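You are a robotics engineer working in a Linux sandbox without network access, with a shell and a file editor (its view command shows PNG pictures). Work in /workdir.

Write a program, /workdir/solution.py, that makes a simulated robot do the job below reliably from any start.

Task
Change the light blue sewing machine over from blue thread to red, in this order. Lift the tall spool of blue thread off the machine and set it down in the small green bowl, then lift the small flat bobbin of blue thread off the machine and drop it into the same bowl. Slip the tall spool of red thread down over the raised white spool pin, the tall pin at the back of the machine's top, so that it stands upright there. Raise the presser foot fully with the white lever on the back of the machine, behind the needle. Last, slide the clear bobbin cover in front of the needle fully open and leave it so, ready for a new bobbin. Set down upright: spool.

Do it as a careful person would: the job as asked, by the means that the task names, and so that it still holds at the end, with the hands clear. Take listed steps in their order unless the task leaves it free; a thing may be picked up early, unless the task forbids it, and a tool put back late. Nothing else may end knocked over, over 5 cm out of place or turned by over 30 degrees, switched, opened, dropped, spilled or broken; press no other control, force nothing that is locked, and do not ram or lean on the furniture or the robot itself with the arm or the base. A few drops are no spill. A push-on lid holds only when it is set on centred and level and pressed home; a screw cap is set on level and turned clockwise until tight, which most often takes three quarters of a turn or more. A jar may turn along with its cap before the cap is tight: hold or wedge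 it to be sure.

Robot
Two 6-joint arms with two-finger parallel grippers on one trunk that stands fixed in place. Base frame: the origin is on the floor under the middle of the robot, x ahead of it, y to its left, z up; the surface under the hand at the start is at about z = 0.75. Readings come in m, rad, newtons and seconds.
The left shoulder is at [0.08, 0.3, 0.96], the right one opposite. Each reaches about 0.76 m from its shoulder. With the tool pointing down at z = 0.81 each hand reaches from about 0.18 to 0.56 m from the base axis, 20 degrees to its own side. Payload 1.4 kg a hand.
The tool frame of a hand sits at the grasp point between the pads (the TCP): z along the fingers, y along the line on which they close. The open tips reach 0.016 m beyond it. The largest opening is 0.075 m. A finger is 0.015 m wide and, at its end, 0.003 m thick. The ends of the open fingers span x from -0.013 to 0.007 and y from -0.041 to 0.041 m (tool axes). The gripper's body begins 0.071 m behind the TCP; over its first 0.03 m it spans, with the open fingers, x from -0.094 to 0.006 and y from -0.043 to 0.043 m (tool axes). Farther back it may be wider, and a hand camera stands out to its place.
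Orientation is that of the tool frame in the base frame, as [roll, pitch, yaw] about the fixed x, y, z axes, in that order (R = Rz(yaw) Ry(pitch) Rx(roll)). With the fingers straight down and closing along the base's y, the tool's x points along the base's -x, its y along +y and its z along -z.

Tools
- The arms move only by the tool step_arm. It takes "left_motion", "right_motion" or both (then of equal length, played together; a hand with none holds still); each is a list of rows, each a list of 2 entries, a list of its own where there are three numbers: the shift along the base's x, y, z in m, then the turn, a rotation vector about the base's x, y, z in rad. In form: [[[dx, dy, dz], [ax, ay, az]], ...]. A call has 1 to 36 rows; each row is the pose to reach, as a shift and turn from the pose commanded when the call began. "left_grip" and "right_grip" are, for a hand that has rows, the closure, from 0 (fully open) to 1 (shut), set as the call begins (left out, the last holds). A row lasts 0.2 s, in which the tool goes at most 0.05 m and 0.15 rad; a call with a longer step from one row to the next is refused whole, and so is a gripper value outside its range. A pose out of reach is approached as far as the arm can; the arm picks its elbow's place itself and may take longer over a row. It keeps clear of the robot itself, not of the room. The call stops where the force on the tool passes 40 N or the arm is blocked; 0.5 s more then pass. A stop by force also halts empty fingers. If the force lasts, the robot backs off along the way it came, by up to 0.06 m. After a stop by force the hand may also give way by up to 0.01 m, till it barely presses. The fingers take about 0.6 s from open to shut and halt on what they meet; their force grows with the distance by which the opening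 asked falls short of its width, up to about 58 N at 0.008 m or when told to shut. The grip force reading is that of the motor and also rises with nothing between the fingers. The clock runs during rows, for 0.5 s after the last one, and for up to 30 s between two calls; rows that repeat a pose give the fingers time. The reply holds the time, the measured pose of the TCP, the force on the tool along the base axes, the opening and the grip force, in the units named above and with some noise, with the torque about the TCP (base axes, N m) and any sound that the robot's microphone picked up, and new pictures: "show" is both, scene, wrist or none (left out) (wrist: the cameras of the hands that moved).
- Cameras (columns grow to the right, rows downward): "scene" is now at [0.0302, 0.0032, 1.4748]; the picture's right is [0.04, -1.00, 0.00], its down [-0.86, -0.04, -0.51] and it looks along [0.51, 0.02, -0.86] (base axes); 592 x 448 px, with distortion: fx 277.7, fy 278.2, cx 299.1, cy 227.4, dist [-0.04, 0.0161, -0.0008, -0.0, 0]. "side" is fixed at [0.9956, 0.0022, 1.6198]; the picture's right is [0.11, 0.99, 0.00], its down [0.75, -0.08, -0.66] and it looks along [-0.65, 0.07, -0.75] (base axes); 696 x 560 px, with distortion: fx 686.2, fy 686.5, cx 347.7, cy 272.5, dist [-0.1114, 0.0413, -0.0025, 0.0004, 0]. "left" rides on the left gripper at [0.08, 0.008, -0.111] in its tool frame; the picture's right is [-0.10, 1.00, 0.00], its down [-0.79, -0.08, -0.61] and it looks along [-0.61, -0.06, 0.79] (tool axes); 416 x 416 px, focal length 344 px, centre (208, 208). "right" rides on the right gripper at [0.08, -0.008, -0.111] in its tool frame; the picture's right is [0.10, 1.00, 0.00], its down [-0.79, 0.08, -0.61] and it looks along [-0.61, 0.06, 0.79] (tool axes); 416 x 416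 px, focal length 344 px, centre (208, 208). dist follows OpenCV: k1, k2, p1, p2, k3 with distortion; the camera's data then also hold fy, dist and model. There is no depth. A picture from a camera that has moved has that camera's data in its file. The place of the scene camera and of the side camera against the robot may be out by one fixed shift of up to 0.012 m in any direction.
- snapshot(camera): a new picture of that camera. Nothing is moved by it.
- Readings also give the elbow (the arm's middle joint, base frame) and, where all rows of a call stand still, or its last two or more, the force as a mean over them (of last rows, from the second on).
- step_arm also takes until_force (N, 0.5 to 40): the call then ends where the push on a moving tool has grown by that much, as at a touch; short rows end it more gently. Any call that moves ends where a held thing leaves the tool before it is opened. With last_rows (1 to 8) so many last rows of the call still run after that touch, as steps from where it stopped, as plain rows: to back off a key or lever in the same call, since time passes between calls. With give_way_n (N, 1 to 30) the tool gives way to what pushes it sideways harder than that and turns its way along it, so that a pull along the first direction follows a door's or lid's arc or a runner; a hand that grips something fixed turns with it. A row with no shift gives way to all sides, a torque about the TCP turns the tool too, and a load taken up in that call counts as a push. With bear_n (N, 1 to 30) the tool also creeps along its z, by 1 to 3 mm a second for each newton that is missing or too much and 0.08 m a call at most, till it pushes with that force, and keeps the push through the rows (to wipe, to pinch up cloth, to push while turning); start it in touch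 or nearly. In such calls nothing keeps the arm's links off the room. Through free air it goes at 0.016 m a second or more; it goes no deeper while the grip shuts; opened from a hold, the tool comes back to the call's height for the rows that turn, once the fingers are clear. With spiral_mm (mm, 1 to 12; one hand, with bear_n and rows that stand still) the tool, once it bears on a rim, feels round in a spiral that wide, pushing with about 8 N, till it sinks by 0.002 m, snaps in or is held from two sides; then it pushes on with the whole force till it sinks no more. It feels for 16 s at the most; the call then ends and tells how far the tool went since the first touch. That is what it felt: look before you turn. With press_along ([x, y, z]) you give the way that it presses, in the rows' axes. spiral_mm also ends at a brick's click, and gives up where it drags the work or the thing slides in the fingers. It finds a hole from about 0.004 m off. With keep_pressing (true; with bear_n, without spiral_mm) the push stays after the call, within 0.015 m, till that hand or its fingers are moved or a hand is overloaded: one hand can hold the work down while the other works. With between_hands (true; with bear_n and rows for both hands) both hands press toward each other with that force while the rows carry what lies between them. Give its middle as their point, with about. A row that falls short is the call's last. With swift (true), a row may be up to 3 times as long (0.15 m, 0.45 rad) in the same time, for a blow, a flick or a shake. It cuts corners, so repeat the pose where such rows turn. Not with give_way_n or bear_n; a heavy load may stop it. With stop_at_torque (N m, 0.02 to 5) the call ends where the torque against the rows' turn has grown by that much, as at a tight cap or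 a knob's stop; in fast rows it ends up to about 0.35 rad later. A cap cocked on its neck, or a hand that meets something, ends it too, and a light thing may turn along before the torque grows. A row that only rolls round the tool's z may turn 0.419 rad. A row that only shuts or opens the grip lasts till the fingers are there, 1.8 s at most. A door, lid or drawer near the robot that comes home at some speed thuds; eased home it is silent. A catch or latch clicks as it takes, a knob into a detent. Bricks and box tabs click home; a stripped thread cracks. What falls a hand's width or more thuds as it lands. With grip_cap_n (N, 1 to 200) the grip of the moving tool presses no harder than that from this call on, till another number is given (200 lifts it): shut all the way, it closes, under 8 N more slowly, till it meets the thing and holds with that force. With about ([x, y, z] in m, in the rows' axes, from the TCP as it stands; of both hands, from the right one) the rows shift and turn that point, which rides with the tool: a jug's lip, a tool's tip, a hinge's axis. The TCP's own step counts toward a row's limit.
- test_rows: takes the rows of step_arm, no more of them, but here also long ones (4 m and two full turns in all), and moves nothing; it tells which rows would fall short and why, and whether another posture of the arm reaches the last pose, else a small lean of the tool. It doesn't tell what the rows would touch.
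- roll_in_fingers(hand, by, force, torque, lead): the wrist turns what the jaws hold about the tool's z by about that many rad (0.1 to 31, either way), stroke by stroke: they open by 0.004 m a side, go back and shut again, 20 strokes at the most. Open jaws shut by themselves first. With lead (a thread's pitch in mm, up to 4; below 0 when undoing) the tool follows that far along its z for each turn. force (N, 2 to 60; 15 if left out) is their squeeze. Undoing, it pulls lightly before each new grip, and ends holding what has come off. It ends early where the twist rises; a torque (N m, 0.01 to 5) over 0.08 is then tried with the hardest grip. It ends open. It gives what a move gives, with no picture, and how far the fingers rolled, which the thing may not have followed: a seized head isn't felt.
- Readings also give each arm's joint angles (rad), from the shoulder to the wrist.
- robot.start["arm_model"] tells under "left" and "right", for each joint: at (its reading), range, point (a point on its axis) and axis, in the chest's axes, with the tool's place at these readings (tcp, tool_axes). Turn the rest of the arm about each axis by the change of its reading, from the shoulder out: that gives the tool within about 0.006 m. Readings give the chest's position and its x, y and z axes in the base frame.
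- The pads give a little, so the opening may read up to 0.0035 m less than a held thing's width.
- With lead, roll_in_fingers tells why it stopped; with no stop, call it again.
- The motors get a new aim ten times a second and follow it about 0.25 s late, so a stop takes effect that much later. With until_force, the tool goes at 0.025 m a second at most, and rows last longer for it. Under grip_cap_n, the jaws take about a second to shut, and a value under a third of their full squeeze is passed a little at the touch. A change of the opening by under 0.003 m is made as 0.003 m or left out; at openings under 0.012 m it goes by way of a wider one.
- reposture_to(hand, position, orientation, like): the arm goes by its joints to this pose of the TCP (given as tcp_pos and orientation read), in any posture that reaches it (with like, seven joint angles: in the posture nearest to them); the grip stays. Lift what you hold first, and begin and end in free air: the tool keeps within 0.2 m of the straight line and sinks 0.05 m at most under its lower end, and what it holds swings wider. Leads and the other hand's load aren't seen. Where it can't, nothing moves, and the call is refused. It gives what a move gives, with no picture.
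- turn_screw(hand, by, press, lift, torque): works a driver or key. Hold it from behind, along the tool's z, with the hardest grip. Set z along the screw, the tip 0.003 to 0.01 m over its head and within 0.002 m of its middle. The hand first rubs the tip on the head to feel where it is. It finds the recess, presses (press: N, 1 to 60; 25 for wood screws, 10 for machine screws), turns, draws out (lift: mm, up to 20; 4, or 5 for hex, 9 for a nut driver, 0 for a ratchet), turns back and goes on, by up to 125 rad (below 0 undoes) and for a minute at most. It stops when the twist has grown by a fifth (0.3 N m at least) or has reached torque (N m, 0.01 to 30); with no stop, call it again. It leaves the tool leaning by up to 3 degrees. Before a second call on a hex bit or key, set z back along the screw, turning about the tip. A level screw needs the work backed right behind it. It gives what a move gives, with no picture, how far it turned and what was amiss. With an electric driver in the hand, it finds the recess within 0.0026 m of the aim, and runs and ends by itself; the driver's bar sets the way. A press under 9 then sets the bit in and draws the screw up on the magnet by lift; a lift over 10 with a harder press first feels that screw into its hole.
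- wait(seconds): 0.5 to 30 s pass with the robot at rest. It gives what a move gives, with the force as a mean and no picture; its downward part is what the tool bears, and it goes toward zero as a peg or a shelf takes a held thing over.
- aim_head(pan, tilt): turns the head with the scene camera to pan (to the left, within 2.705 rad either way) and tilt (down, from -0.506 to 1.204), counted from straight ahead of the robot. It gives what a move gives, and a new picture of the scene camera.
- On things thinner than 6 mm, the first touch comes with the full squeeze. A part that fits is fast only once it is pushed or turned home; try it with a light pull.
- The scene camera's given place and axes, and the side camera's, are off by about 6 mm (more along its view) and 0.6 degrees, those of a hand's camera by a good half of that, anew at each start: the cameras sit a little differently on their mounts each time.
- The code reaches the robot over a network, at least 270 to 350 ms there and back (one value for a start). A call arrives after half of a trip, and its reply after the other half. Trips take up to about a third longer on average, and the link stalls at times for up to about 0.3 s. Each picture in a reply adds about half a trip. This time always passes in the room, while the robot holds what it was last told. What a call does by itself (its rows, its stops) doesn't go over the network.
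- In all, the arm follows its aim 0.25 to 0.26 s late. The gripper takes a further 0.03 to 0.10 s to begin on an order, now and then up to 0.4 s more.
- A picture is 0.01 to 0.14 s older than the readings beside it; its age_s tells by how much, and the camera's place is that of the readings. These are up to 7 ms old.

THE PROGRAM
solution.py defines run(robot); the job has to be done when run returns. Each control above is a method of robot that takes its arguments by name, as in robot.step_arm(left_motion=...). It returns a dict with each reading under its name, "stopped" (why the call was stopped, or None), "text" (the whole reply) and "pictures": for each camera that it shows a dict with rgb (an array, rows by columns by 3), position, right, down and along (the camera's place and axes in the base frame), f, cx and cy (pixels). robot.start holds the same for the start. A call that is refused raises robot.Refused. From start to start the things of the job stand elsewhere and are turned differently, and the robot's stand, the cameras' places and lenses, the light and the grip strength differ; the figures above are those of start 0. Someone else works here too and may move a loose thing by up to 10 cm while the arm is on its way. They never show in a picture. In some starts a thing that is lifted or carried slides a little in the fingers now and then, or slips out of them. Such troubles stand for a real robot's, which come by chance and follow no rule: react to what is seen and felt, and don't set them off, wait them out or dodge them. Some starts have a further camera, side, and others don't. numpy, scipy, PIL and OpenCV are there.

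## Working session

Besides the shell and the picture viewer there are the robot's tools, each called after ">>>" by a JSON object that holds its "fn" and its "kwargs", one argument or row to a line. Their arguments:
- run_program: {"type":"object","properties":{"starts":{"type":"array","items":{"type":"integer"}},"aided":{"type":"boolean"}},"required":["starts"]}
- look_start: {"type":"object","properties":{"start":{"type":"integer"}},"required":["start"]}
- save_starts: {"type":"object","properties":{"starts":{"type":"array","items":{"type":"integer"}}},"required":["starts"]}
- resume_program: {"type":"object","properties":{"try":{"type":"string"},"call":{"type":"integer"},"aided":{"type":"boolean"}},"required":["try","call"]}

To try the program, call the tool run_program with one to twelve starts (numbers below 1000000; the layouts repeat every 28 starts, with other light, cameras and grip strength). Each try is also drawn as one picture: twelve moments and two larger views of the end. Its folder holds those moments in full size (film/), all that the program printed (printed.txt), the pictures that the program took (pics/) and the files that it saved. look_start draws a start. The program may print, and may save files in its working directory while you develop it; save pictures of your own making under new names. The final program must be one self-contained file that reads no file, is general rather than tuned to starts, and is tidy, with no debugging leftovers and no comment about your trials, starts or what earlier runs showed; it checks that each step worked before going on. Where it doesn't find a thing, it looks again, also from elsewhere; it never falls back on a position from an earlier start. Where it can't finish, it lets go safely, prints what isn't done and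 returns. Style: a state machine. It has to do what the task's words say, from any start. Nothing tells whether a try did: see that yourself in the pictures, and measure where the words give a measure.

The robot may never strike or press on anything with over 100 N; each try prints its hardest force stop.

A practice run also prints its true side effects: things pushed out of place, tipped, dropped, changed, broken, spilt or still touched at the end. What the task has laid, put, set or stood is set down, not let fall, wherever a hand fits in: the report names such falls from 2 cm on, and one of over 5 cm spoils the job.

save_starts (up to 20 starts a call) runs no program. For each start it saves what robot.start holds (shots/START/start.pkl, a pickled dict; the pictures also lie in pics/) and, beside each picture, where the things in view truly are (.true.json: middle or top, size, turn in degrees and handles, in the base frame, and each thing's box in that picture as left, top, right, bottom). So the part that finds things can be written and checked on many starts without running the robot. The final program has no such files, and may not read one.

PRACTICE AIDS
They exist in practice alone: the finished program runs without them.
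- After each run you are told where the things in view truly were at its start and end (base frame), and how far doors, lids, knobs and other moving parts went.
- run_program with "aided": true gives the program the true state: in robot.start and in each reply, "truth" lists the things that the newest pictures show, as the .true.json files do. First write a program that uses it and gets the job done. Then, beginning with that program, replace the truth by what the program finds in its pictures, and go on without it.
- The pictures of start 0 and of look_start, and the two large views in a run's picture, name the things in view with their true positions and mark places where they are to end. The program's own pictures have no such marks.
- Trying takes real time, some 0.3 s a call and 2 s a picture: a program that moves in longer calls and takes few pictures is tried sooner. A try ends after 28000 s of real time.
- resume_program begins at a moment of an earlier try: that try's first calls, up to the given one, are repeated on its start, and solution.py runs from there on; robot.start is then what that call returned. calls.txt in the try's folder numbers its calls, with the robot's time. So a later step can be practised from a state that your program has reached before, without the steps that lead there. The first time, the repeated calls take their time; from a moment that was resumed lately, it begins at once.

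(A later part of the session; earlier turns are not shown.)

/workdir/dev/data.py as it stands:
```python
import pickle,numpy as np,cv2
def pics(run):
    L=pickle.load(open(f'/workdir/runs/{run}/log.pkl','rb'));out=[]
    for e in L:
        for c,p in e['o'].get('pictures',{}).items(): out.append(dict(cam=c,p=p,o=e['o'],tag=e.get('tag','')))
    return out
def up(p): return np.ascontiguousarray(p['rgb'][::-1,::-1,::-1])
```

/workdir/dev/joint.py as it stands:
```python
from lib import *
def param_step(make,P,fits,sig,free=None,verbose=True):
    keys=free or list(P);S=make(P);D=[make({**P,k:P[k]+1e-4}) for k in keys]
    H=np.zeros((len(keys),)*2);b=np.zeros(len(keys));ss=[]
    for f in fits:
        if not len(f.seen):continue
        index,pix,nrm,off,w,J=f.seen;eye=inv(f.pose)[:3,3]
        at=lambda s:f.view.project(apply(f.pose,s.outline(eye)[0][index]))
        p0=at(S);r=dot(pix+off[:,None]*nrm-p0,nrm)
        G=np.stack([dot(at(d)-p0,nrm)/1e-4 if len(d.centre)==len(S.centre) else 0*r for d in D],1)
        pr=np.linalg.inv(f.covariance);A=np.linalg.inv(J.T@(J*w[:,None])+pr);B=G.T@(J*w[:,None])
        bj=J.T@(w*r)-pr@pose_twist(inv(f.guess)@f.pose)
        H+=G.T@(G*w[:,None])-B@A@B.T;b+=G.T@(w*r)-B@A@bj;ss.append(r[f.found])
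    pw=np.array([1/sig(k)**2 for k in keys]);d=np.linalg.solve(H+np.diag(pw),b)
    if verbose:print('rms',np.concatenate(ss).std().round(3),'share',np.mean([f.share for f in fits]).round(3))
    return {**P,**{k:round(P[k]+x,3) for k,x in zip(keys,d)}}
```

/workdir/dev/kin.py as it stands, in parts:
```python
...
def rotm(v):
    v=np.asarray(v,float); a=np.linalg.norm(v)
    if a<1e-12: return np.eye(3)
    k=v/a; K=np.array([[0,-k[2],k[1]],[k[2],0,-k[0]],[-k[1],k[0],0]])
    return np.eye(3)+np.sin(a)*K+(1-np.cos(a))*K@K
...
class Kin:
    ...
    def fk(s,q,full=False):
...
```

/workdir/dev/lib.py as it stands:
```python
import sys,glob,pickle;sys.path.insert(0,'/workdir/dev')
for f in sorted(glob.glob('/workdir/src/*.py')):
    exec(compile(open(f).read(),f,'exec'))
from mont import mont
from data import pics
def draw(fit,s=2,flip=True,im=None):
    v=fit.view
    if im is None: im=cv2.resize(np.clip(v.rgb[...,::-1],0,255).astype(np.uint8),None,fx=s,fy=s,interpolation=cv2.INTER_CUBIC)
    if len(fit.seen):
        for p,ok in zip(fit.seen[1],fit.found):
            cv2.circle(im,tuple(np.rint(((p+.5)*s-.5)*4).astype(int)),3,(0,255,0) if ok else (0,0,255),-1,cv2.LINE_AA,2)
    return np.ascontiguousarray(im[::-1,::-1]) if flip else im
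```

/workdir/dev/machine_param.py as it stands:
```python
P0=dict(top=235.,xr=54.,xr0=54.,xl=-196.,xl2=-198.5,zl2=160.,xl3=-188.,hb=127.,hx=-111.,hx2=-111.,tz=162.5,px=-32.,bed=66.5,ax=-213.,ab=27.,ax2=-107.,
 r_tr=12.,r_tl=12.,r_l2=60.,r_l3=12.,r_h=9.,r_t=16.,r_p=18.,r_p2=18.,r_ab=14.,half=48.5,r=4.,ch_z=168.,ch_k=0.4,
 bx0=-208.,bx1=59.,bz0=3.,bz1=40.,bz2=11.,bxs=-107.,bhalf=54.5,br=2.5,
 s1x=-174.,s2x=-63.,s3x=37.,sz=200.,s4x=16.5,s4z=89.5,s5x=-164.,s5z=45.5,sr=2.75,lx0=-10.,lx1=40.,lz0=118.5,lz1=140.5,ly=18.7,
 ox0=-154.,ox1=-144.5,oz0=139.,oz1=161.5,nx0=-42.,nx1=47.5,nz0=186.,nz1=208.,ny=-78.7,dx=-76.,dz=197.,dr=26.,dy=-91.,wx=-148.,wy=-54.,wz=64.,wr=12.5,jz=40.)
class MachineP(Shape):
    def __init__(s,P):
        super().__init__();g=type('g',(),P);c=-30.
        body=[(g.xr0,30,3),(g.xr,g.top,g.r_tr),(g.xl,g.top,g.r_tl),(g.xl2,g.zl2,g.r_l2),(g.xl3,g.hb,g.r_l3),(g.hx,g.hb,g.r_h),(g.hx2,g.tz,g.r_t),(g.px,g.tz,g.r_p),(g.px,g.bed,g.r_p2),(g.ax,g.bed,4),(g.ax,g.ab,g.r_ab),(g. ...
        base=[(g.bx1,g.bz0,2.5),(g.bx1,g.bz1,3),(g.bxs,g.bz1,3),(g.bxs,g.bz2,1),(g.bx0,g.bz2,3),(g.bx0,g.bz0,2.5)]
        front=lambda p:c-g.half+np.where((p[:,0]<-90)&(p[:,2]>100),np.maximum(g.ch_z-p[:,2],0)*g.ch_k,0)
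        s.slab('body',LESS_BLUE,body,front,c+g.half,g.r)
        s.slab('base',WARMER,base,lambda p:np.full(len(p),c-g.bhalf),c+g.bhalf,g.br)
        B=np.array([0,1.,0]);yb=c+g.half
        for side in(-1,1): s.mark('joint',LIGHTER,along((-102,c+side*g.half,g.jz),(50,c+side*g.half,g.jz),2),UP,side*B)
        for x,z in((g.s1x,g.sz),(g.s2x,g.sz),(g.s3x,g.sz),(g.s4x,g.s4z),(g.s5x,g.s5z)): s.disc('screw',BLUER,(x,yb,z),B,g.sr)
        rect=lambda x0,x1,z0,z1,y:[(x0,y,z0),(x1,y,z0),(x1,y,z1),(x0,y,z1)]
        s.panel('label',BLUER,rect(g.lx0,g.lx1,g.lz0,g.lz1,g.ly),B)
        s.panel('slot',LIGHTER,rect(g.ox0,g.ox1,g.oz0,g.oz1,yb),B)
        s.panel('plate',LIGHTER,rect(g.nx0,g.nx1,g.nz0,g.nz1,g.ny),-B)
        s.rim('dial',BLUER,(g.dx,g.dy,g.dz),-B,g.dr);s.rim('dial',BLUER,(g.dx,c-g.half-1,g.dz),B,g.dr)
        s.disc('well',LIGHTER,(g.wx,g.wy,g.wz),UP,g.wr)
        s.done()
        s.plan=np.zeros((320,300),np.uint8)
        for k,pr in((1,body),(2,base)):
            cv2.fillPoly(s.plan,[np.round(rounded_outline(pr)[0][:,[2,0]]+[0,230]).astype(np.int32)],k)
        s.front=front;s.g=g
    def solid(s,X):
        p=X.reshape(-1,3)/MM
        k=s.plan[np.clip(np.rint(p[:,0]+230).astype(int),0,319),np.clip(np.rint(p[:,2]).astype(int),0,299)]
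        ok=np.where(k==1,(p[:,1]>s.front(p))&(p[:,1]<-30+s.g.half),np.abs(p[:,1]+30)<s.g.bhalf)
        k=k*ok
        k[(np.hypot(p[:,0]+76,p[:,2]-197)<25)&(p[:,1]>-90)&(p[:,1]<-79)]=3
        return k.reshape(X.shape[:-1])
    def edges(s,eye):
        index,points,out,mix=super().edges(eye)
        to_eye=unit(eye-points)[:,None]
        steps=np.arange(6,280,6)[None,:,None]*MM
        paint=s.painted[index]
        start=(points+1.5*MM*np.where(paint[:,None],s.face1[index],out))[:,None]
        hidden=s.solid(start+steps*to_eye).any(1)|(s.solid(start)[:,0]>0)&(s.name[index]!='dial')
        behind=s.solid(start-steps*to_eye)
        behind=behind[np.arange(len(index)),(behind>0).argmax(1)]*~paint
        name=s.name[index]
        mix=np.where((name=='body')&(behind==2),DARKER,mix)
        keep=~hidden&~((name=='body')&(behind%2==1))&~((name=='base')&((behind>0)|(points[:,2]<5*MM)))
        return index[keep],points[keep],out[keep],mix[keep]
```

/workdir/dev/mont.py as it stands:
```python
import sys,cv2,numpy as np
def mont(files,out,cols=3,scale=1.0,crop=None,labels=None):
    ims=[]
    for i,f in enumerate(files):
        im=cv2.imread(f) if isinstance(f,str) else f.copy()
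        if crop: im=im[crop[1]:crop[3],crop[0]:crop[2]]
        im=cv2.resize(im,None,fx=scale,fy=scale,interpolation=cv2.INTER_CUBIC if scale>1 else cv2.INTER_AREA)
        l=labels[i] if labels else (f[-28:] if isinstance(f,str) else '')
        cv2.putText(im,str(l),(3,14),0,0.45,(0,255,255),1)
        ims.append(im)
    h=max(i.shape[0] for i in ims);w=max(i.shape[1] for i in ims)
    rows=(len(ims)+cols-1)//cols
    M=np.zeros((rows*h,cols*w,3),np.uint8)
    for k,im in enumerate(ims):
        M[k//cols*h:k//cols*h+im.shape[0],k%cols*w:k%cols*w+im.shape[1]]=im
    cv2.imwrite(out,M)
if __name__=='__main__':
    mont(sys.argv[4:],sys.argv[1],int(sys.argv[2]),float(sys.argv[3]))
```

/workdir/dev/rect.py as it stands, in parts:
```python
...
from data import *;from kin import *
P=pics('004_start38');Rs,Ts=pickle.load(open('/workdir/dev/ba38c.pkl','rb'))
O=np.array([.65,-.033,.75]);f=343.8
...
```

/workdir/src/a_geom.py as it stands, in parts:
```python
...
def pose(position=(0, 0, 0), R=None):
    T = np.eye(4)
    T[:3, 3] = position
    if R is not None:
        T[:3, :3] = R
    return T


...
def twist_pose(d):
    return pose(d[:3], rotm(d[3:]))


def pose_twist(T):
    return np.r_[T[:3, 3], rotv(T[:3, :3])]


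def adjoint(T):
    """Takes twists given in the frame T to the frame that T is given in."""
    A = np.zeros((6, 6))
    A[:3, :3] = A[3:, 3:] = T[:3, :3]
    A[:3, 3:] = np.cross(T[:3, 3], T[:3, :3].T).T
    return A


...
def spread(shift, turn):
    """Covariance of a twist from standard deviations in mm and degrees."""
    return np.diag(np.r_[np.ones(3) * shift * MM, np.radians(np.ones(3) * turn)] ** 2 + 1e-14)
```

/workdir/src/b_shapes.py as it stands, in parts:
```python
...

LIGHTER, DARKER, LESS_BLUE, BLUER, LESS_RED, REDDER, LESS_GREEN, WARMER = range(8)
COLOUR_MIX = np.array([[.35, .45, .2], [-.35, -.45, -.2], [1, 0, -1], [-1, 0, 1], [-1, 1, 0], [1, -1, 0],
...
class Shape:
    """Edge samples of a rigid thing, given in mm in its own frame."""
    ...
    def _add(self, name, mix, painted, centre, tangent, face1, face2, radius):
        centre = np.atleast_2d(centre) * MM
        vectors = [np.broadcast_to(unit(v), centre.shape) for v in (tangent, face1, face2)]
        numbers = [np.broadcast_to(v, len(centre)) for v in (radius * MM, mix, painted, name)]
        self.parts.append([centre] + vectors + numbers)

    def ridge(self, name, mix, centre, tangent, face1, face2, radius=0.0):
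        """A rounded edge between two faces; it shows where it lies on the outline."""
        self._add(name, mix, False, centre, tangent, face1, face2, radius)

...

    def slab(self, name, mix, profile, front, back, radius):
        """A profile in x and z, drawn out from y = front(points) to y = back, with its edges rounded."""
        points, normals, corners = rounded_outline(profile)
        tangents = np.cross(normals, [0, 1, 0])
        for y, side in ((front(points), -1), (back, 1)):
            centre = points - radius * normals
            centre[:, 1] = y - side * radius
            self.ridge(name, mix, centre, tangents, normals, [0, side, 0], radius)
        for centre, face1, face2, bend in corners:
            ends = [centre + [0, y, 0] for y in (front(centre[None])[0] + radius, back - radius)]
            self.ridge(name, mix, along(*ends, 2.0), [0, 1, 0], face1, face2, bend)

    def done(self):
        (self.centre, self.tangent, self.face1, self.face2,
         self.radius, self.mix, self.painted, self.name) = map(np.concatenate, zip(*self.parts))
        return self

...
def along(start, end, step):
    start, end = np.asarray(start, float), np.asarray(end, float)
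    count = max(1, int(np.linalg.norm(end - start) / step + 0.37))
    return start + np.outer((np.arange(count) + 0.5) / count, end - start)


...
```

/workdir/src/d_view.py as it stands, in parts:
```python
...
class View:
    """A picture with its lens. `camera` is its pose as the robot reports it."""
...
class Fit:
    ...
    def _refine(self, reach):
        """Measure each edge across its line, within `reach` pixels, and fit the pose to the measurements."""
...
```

View /tmp/m.png

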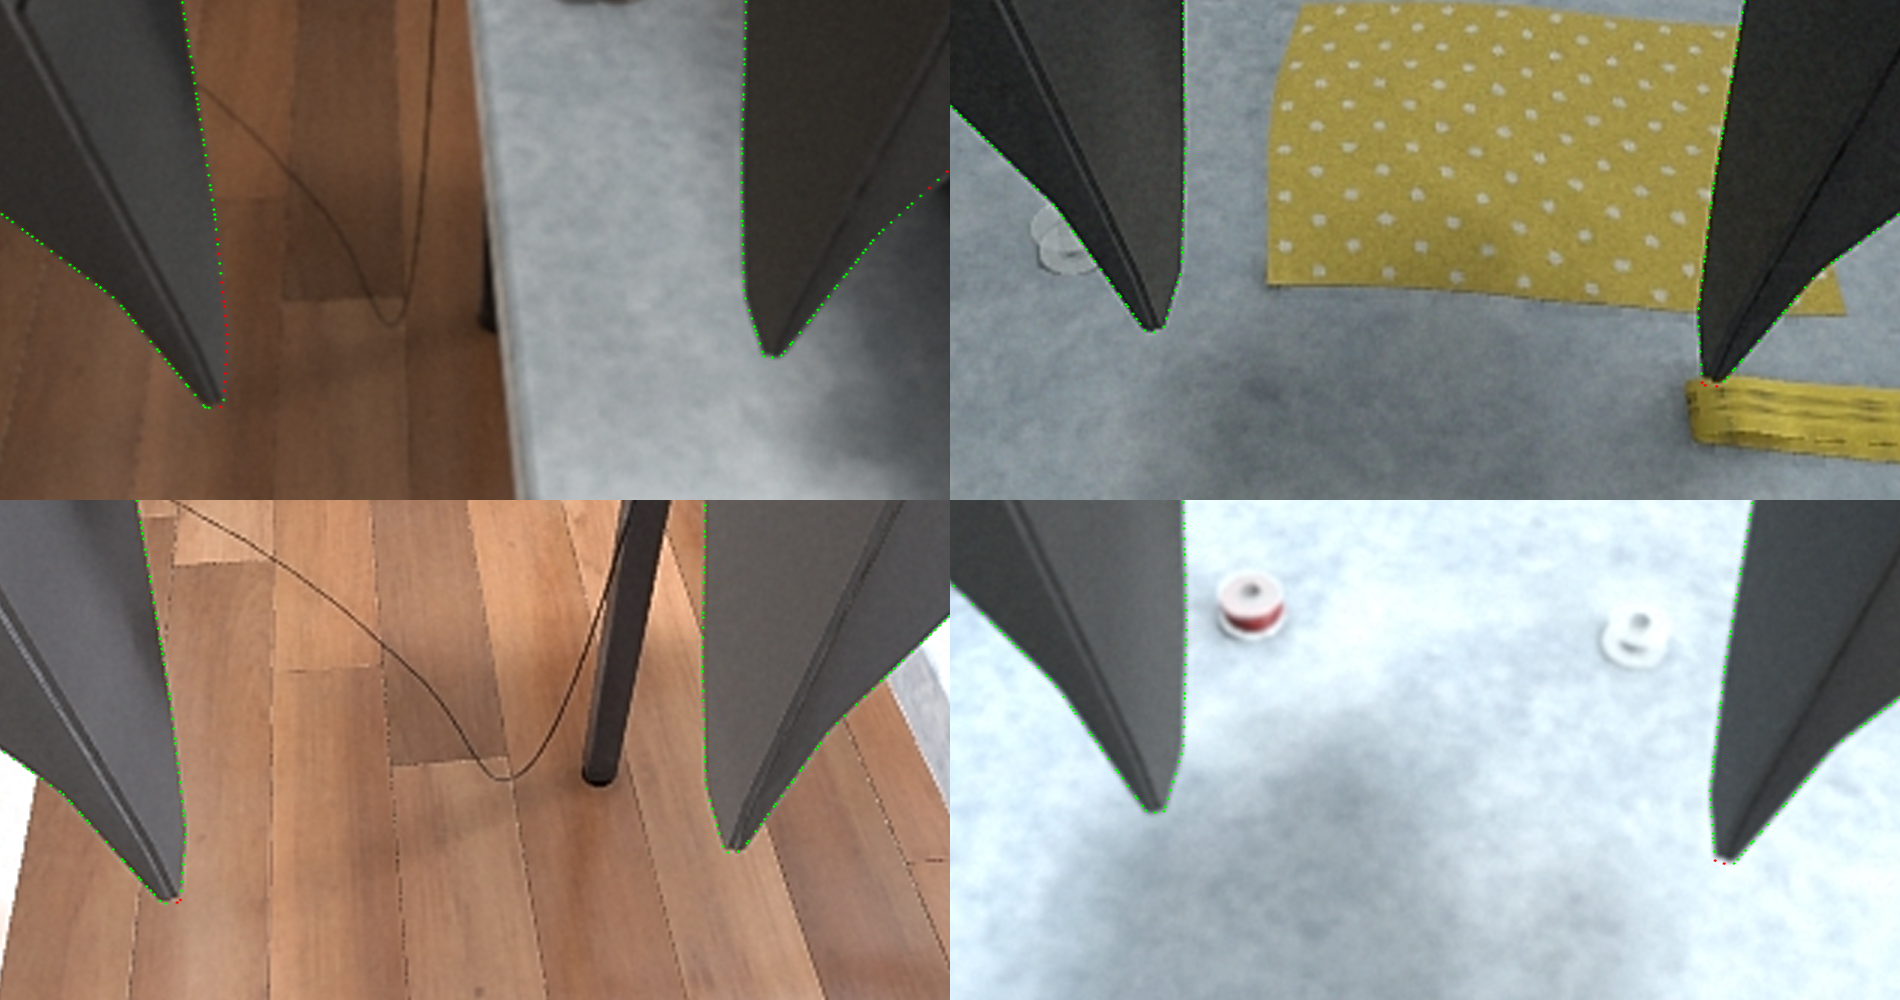

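```bash
cd /workdir; cat > dev/fitfinger.py <<'E'
from joint import *
P=dict(dx=-41.8,cx=-15.3,cz=0.,bx=-4.7,az=15.1,bz=15.1,t=2.4,ey=5.6,ez=-16.,fy=17.7,ax=6.4,cy=-.6,ex=9.,fx=9.,y0=0.,dy=0.,gx=-29.,gy=0.)
def make(P,gap=75):
    g=type('g',(),P);s=Shape()
    for side in(-1,1):
        ch=np.array([(g.dx,g.dy,-38),(g.gx,g.gy,-19),(g.cx,g.cy,g.cz),(g.bx,0,g.bz),(g.ax,0,g.az),(g.ax,g.t,g.az),(g.ex,g.ey,g.ez),(g.fx,g.fy,-45)])
        ch[:,1]=side*(ch[:,1]+gap/2+g.y0)
        outs=[(-1,0,.5),(-1,0,.5),(-1,0,.5),(0,-side,0),(0,0,1),(0,side,0),(0,side,0)]
        for a,b,o in zip(ch,ch[1:],outs):
            s._add('finger',LIGHTER,True,along(a,b,.7),b-a,(.6,0,-.8),o,0.)
    return s.done()
V=[]
for s in range(40):
    st=pickle.load(open(f'/workdir/shots/{s}/start.pkl','rb'))
    for h in('left','right'):
        v=View(st['pictures'][h]);T=inv(v.camera)@pose(st[h+'_tcp_pos'],Rotation.from_euler('xyz',st[h+'_orientation']).as_matrix())
        V.append([v,T,None])
cov=lambda T:adjoint(inv(T))@spread(np.array([2,2,4]),.3)@adjoint(inv(T)).T
S=make(P);F=[]
for v,T,_ in V: F.append(Fit(v,S,T,cov(T)));v._slopes={}
for it in range(10):
    P=param_step(make,P,F,lambda k:3);S=make(P)
    for f in F:
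        f.shape=S
        for r in(4,3,2,2):f._refine(r)
print({k:float(round(v,2)) for k,v in P.items()})
d=np.array([pose_twist(f.pose@inv(f.guess)) for f in F])
for k in(0,1):print((d[k::2,:3]*1e3).mean(0).round(2),(d[k::2,:3]*1e3).std(0).round(2),np.degrees(d[k::2,3:]).mean(0).round(2),np.degrees(d[k::2,3:]).std(0).round(2))
E
time python3 dev/fitfinger.py &
cat > dev/fitmach.py <<'E'
from joint import *
exec(open('/workdir/dev/machine_param.py').read())
PP=pics('004_start38');Rs,Ts=pickle.load(open('/workdir/dev/ba38c.pkl','rb'));M=pose([.65,-.033,.75])
I=[i for i in Rs if i not in(12,13,28,29,30,31)]
mask={}
for c in('left','right'):
    S=np.array([PP[i]['p']['rgb'] for i in Rs if PP[i]['cam']==c]).astype(float).mean(3)
    m=cv2.morphologyEx((np.percentile(S,60,axis=0)<85).astype(np.uint8),cv2.MORPH_OPEN,np.ones((5,5)));mask[c]=1-cv2.dilate(m,np.ones((9,9)))
P=dict(P0);S=MachineP(P);F=[]
for i in I:
    v=View(PP[i]['p']);v.clear*=mask[PP[i]['cam']];T=inv(pose(Ts[i],Rs[i]))@M
    f=Fit(v,S,T,adjoint(inv(T))@spread(2,.2)@adjoint(inv(T)).T);v._slopes={};F.append(f)
print(np.round([f.share for f in F],2))
for it in range(6):
    P=param_step(MachineP,P,F,lambda k:.03 if k=='ch_k' else 1.);S=MachineP(P)
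    for f in F:
        f.shape=S
        for r in(3,2,2):f._refine(r)
print({k:float(round(v,2)) for k,v in P.items()})
pickle.dump(P,open('/workdir/dev/P1.pkl','wb'))
print(np.round([f.share for f in F],2))
mont([draw(F[I.index(i)],1.5) for i in(6,7,10,14,17,21,25,34,42)],'/tmp/m.png',3,1,labels=['']*9)
E
time python3 dev/fitmach.py; wait
```

```text
rms 0.273 share 0.931
rms 0.161 share 0.939
rms 0.151 share 0.941
rms 0.152 share 0.944
rms 0.151 share 0.947
rms 0.151 share 0.95
rms 0.152 share 0.953
rms 0.152 share 0.955
rms 0.15 share 0.958
rms 0.15 share 0.96
{'dx': -34.44, 'cx': -8.13, 'cz': -8.88, 'bx': 3.18, 'az': 3.64, 'bz': 3.8, 't': 2.42, 'ey': 6.71, 'ez': -20.69, 'fy': 16.49, 'ax': 13.03, 'cy': -0.02, 'ex': 13.11, 'fx': 13.45, 'y0': -3.5, 'dy': 1.76, 'gx': -17.2, 'gy': 0.57}
[ 0.98  0.17 -1.36] [1.92 1.93 3.68] [-0.  0.  0.] [0.19 0.13 0.19]
[-0.89 -0.33  0.67] [1.93 1.9  3.66] [ 0.01 -0.04 -0.02] [0.18 0.13 0.23]
[0.78 0.82 0.86 0.77 0.77 0.69 0.68 0.83 0.77 0.65 0.65 0.59 0.65 0.55
 0.53 0.66 0.89 0.71 0.7  0.76 0.51 0.9  0.86 0.85 0.82 0.75 0.63 0.57
 0.69 0.71 0.73 0.83 0.43 0.84 0.83 0.7  0.73 0.81]
rms 0.457 share 0.724
rms 0.418 share 0.787
rms 0.393 share 0.821
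rms 0.358 share 0.85
rms 0.338 share 0.848
rms 0.343 share 0.854
{'top': 235.91, 'xr': 58.03, 'xr0': 56.49, 'xl': -196.74, 'xl2': -197.39, 'zl2': 154.06, 'xl3': -188.09, 'hb': 126.03, 'hx': -110.81, 'hx2': -109.76, 'tz': 162.1, 'px': -29.58, 'bed': 67.37, 'ax': -213.76, 'ab': 25.05, 'ax2': -106.12, 'r_tr': 10.54, 'r_tl': 13.41, 'r_l2': 59.84, 'r_l3': 13.73, 'r_h': 8.87, 'r_t': 14.54, 'r_p': 17.45, 'r_p2': 21.66, 'r_ab': 18.15, 'half': 49.06, 'r': 5.23, 'ch_z': 168.43, 'ch_k': 0.4, 'bx0': -208.1, 'bx1': 58.6, 'bz0': 3.46, 'bz1': 41.35, 'bz2': 10.54, 'bxs': -106.9, 'bhalf': 53.41, 'br': -0.86, 's1x': -173.15, 's2x': -63.18, 's3x': 36.73, 'sz': 199.71, 's4x': 16.29, 's4z': 89.82, 's5x': -163.39, 's5z': 45.7, 'sr': 2.81, 'lx0': -10.54, 'lx1': 39.44, 'lz0': 118.7, 'lz1': 140.82, 'ly': 19.27, 'ox0': -153.91, 'ox1': -144.37, 'oz0': 139.66, 'oz1': 161.6, 'nx0': -43.1, 'nx1': 47.56, 'nz0': 186.64, 'nz1': 208.56, 'ny': -79.13, 'dx': -77.24, 'dz': 198.03, 'dr': 24.82, 'dy': -92.59, 'wx': -148.0, 'wy': -54.0, 'wz': 64.0, 'wr': 12.5, 'jz': 40.0}
[0.85 0.94 0.95 0.9  0.88 0.8  0.8  0.99 0.96 0.94 0.85 0.75 0.82 0.77
 0.74 0.72 0.93 0.86 0.84 0.81 0.58 0.95 0.94 0.94 0.92 0.87 0.8  0.91
 0.97 0.92 0.91 0.82 0.61 0.93 0.91 0.85 0.89 0.86]
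real	0m51.354s
user	0m43.444s
sys	0m2.372s

real	0m59.867s
user	1m45.455s
sys	0m3.676s
```

View /tmp/m.png

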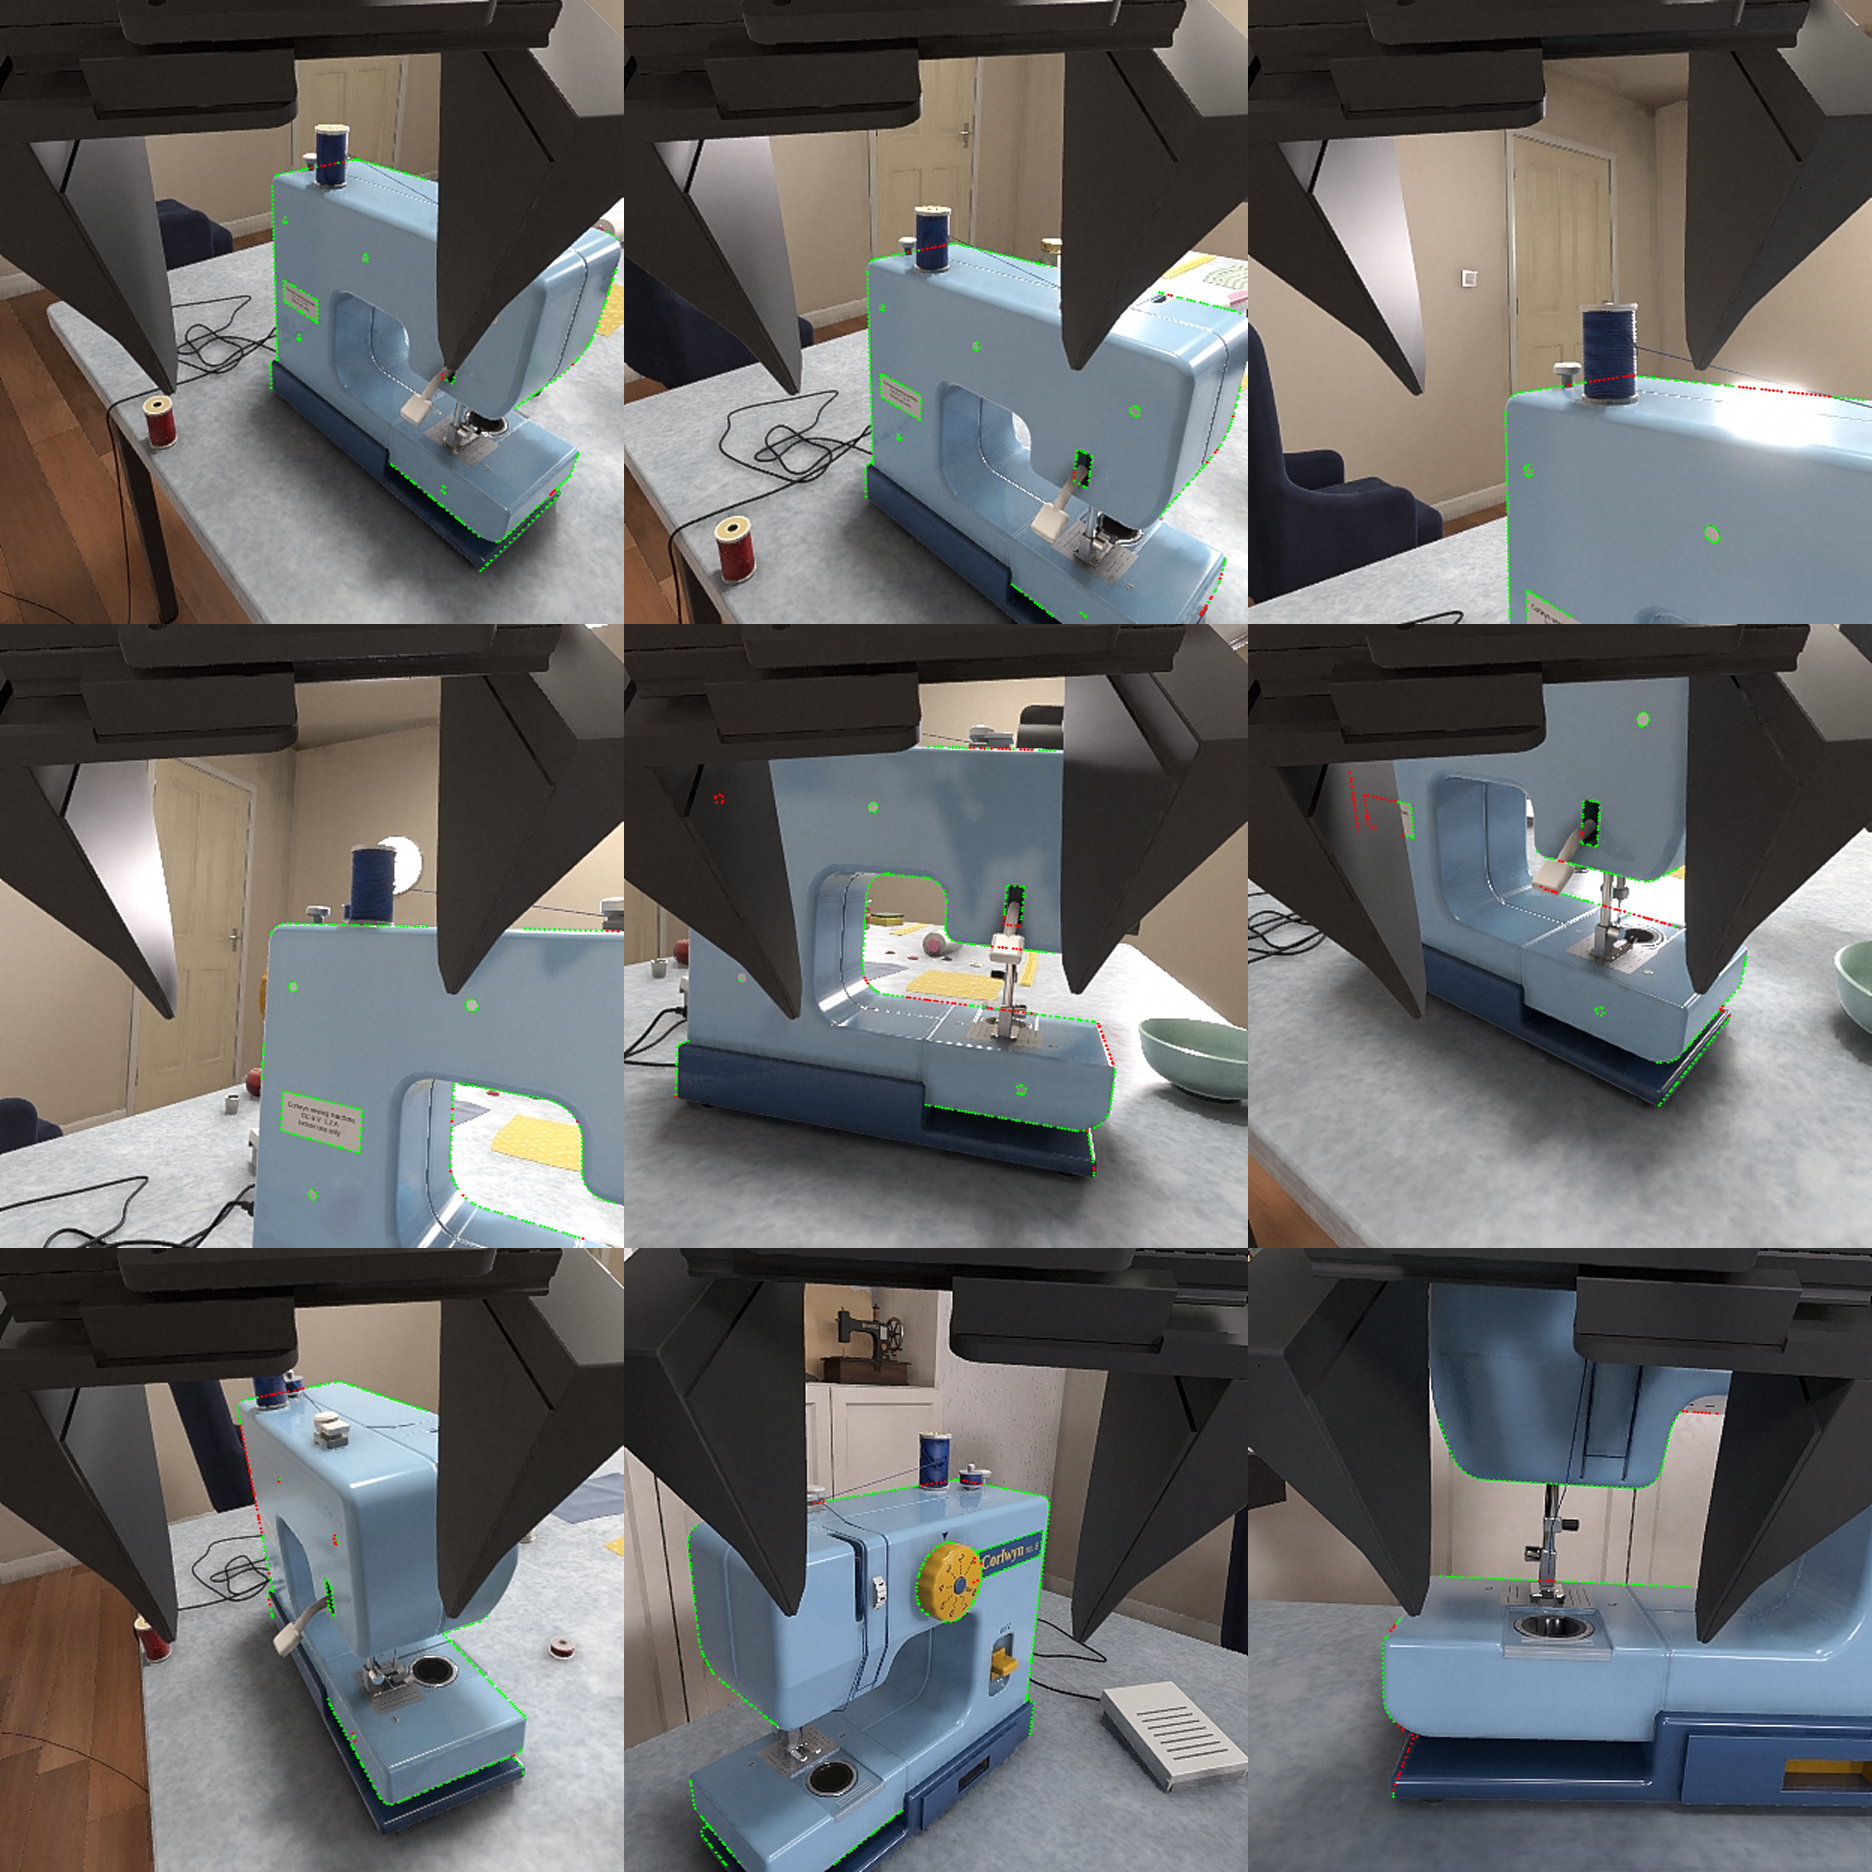

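```bash
cd /workdir; python3 - <<'E'
import re
s=open('dev/fitfinger.py').read()
s=s.replace("ex=9.,fx=9.","ex=6.4,fx=6.4").replace("cy=-.6","cy=0.").replace("ey=5.6,ez=-16.,fy=17.7","ey=6.8,ez=-13.,fy=20.")
s=s.replace("lambda k:3);","lambda k:3,[k for k in P if k not in('y0','ex','fx','dy','gy','cy','bz')]);").replace("g.bz","g.az")
open('dev/fitfinger.py','w').write(s)
s=open('src/b_shapes.py').read()
s=s.replace("""        tangents = np.cross(normals, [0, 1, 0])
        for y, side in ((front(points), -1), (back, 1)):
            centre = points - radius * normals
            centre[:, 1] = y - side * radius
            self.ridge(name, mix, centre, tangents, normals, [0, side, 0], radius)
        for centre, face1, face2, bend in corners:
            ends = [centre + [0, y, 0] for y in (front(centre[None])[0] + radius, back - radius)]""","""        tangents, radius = np.cross(normals, [0, 1, 0]), rounding(points)
        for y, side in ((front(points), -1), (back, 1)):
            centre = points - radius[:, None] * normals
            centre[:, 1] = y - side * radius
            self.ridge(name, mix, centre, tangents, normals, [0, side, 0], radius)
        for centre, face1, face2, bend in corners:
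            ends = [centre + [0, y, 0] for y in (front(centre[None])[0] + 4, back - 4)]""").replace("front, back, radius):","front, back, rounding):")
open('src/b_shapes.py','w').write(s)
s=open('dev/machine_param.py').read()
s=s.replace("body,front,c+g.half,g.r)","body,front,c+g.half,lambda p:np.where((p[:,2]<80)&(p[:,0]<0),g.rl,g.r))").replace("c+g.bhalf,g.br)","c+g.bhalf,lambda p:np.full(len(p),2.))").replace("br=2.5","rl=2.5")
s=s.replace("start=(points+1.5*MM*np.where(paint[:,None],s.face1[index],out))[:,None]","start=(points+MM*np.where(paint[:,None],4*s.face1[index]+2*(s.name[index]=='joint')[:,None]*UP,1.5*out))[:,None]")
s=s.replace("|(s.solid(start)[:,0]>0)&(s.name[index]!='dial')","|(s.solid(start)[:,0]>0)&(s.name[index]!='dial')&~paint")
open('dev/machine_param.py','w').write(s)
s=open('dev/fitmach.py').read()
s=s.replace("P=dict(P0);","P={**P0,**{k:v for k,v in pickle.load(open('/workdir/dev/P1.pkl','rb')).items() if k in P0}};").replace("open('/workdir/dev/P1.pkl','wb')","open('/workdir/dev/P2.pkl','wb')").replace("range(6)","range(8)").replace("spread(2,.2)","spread(3,.15)")
s+="\npickle.dump({i:(f.pose,f.information) for i,f in zip(I,F)},open('/workdir/dev/poses38.pkl','wb'))\n"
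open('dev/fitmach.py','w').write(s)
E
python3 dev/fitfinger.py | tail -4 & python3 dev/fitmach.py | tail -5; wait
cat > dev/errfit.py <<'E'
from lib import *
from kin import Kin
from scipy.optimize import least_squares
P=pics('004_start38');PS=pickle.load(open('/workdir/dev/poses38.pkl','rb'))
st=P[0]['o'];K={h:Kin(st['arm_model'][h],np.array(st['chest position'])) for h in('left','right')}
for h in K:
  D=[];
  for i,(T,H) in PS.items():
    if P[i]['cam']!=h or i==32:continue
    o=P[i]['o'];q=np.array(o[h+'_joint angles'])[Kin.J];p,Rt,Pj,A,J=K[h].fk(q,True)
    C=np.linalg.inv(H+np.eye(6))+adjoint(inv(T))@spread(.4,.06)@adjoint(inv(T)).T
    tau=J.T@np.r_[o[h+'_contact_force'],o[h+'_moment']]
    D.append((i,View(P[i]['p']).camera,p,Pj,A,T,np.linalg.cholesky(np.linalg.inv(C)).T,tau,q))
  def model(x,mode,raw=False):
    out=[]
    for i,C,p,Pj,A,T,W,tau,q in D:
        C=C@twist_pose(x[6:12]);dq=x[:6].copy()
        if 'sag' in mode:
            c=(p+Pj[5])/2;dq+=x[12:18]*np.array([np.cross(c-Pj[j],[0,0,-1])@A[j] for j in range(6)])
        if 'fric' in mode: dq+=x[24:30]*tau
        if 'gain' in mode: dq+=x[30:36]*(q-K[h].at)
        for j in range(5,-1,-1):
            r=rotm(A[j]*dq[j]);C=pose(Pj[j]-r@Pj[j],r)@C
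        M=pose([.65,-.033,.75])
        if 'base' in mode: M=M@twist_pose(x[18:24])
        e=pose_twist(inv(T)@inv(C)@M)
        out.append(pose_twist(inv(C)@M@inv(T))*[1e3,1e3,1e3,57.3,57.3,57.3] if raw else W@e)
    return np.array(out)
  sig=np.r_[[.08]*6,.002,.002,.004,[.006]*3,[.1]*6,[.01]*6,[.01]*6,[.02]*6]
  for mode in('','sag','fric','gain','base','sag base fric gain'):
    r=least_squares(lambda x:np.r_[model(x,mode).ravel(),x/sig],np.zeros(36),loss='soft_l1');y=r.x
    e=model(y,mode,True);print(h,mode,'rms',e.std(0).round(2),'cost',round(r.cost,1),len(D))
    print('  dq',np.degrees(y[:6]).round(2),'cam',(y[6:9]*1000).round(1),np.degrees(y[9:12]).round(2),*[f'{k} {y[a:a+6].round(4)}' for k,a in(('sag',12),('base',18),('fric',24),('gain',30)) if k in mode])
E
python3 dev/errfit.py
```

```text
rms 0.231 share 0.936
{'dx': -46.14, 'cx': -19.84, 'cz': 2.84, 'bx': -7.08, 'az': 17.01, 'bz': 15.1, 't': 2.71, 'ey': 5.94, 'ez': -13.29, 'fy': 19.21, 'ax': 3.77, 'cy': 0.0, 'ex': 6.4, 'fx': 6.4, 'y0': 0.0, 'dy': 0.0, 'gx': -33.47, 'gy': 0.0}
[ 0.24 -0.65 -4.  ] [1.97 1.98 4.01] [-0.01 -0.04 -0.14] [0.22 0.15 0.19]
[-0.08 -1.14 -1.85] [2.04 1.98 4.  ] [-0.   -0.01  0.14] [0.2  0.13 0.22]
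rms 0.332 share 0.85
{'top': 235.8, 'xr': 58.44, 'xr0': 56.8, 'xl': -196.95, 'xl2': -197.44, 'zl2': 150.69, 'xl3': -187.49, 'hb': 125.88, 'hx': -110.81, 'hx2': -109.49, 'tz': 161.84, 'px': -29.67, 'bed': 67.03, 'ax': -213.69, 'ab': 25.16, 'ax2': -105.95, 'r_tr': 11.23, 'r_tl': 13.61, 'r_l2': 59.33, 'r_l3': 14.35, 'r_h': 8.93, 'r_t': 14.47, 'r_p': 17.52, 'r_p2': 21.26, 'r_ab': 17.78, 'half': 48.91, 'r': 5.55, 'ch_z': 169.19, 'ch_k': 0.38, 'bx0': -207.53, 'bx1': 59.62, 'bz0': 2.84, 'bz1': 40.43, 'bz2': 12.73, 'bxs': -107.37, 'bhalf': 52.42, 'rl': 4.24, 's1x': -173.07, 's2x': -63.03, 's3x': 36.94, 'sz': 199.46, 's4x': 16.38, 's4z': 89.57, 's5x': -163.49, 's5z': 45.44, 'sr': 2.81, 'lx0': -10.4, 'lx1': 39.57, 'lz0': 118.45, 'lz1': 140.57, 'ly': 19.15, 'ox0': -153.88, 'ox1': -144.31, 'oz0': 139.43, 'oz1': 161.5, 'nx0': -43.16, 'nx1': 47.48, 'nz0': 186.5, 'nz1': 208.44, 'ny': -79.12, 'dx': -77.25, 'dz': 197.88, 'dr': 24.8, 'dy': -92.54, 'wx': -148.33, 'wy': -52.0, 'wz': 64.18, 'wr': 12.3, 'jz': 40.85}
[0.87 0.94 0.93 0.92 0.87 0.81 0.78 1.   0.95 0.96 0.86 0.79 0.84 0.83
 0.81 0.72 0.94 0.81 0.8  0.76 0.51 0.93 0.91 0.91 0.92 0.87 0.81 0.89
 0.94 0.88 0.9  0.82 0.69 0.82 0.81 0.83 0.87 0.84]
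left  rms [2.66 2.72 3.47 0.16 0.2  0.16] cost 270.5 22
  dq [-1.72  4.14 -3.15  7.75 -0.99 -0.35] cam [10.8  5.5 14.1] [ 0.08 -0.17 -0.6 ]
left sag rms [2.56 2.31 3.4  0.2  0.21 0.18] cost 235.2 22
  dq [-1.87  4.51 -4.14  7.74 -1.01 -0.48] cam [ 9.9  3.2 16.9] [-0.23 -0.21 -0.58] sag [-0.     -0.0275  0.0415  0.1459  0.0986 -0.0025]
left fric rms [2.52 2.66 3.16 0.14 0.21 0.16] cost 250.2 22
  dq [-1.71  4.07 -3.03  7.68 -0.94 -0.39] cam [10.5  5.5 14.7] [ 0.08 -0.21 -0.67] fric [ 0.0038 -0.0006 -0.0021  0.0038  0.0012  0.0038]
left gain rms [2.17 2.35 2.88 0.27 0.23 0.2 ] cost 209.5 22
  dq [-1.2   4.3  -4.33  7.34 -1.16 -0.5 ] cam [ 9.2  1.6 10.5] [ 0.72 -0.2  -0.58] gain [-0.0256 -0.0272 -0.0087 -0.0191  0.0022 -0.0235]
left base rms [0.99 0.65 0.89 0.13 0.18 0.08] cost 100.6 22
  dq [-1.09  0.61  0.09  7.8  -1.31  0.85] cam [1.3 4.8 3.4] [ 0.28  0.03 -0.06] base [-0.0288 -0.0015  0.0098 -0.0059  0.0032  0.004 ]
left sag base fric gain rms [0.6  0.68 0.81 0.11 0.16 0.08] cost 72.8 22
  dq [-0.85  2.57 -1.41  7.03 -1.38  0.88] cam [0.7 0.9 4. ] [ 0.69  0.02 -0.03] sag [ 0.000e+00 -4.600e-02  6.500e-02  1.060e-02 -3.637e-01 -1.000e-04] base [-0.0278 -0.0022  0.0003 -0.0024  0.0085  0.0046] fric [ 0.0033  0.     -0.0013  0.0017 -0.0009  0.0077] gain [-0.0083  0.006  -0.0031 -0.0027 -0.0225 -0.0104]
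right  rms [0.82 1.25 0.79 0.24 0.17 0.13] cost 67.9 16
  dq [-0.09 -0.4   0.64 -0.59 -0.38  2.42] cam [1.1 2.2 3.6] [ 0.07 -0.31 -0.36]
right sag rms [0.71 0.92 0.68 0.2  0.17 0.15] cost 59.4 16
  dq [-0.19 -1.01  2.14 -0.71 -0.55  2.23] cam [0.9 1.8 4.7] [ 0.1  -0.36 -0.36] sag [ 0.      0.0202 -0.0862  0.1004  0.0224 -0.0007]
right fric rms [0.83 1.24 0.77 0.23 0.17 0.15] cost 66.1 16
  dq [-0.09 -0.37  0.62 -0.56 -0.39  2.39] cam [1.1 2.3 3.7] [ 0.03 -0.32 -0.37] fric [-0.0006  0.0006 -0.0005  0.0006  0.0066 -0.0004]
right gain rms [0.7  1.08 0.65 0.21 0.17 0.16] cost 59.6 16
  dq [-0.13 -0.47  0.52 -0.29 -0.69  2.33] cam [1.1 1.5 4.7] [ 0.06 -0.4  -0.43] gain [-0.0059  0.0059 -0.0003 -0.0036 -0.0062  0.0015]
right base rms [0.65 0.99 0.85 0.23 0.18 0.14] cost 57.5 16
  dq [-0.16  0.58 -0.17 -0.5  -0.69  2.37] cam [-0.2  2.7  5.7] [ 0.14 -0.39 -0.21] base [ 0.0037  0.0026 -0.0032  0.0042  0.0071 -0.0005]
right sag base fric gain rms [0.51 0.84 0.54 0.21 0.14 0.15] cost 48.0 16
  dq [-0.01  1.36  0.11 -0.59 -0.88  2.25] cam [0.5 1.2 5.8] [-0.08 -0.43 -0.32] sag [ 0.     -0.0359 -0.0103  0.0697 -0.312  -0.0017] base [ 0.002   0.0019 -0.0054  0.0021  0.0076 -0.0006] fric [-0.0009  0.0004 -0.0002 -0.0001  0.0055 -0.0007] gain [-0.0103  0.0058 -0.0038 -0.0045 -0.0331 -0.0017]
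```

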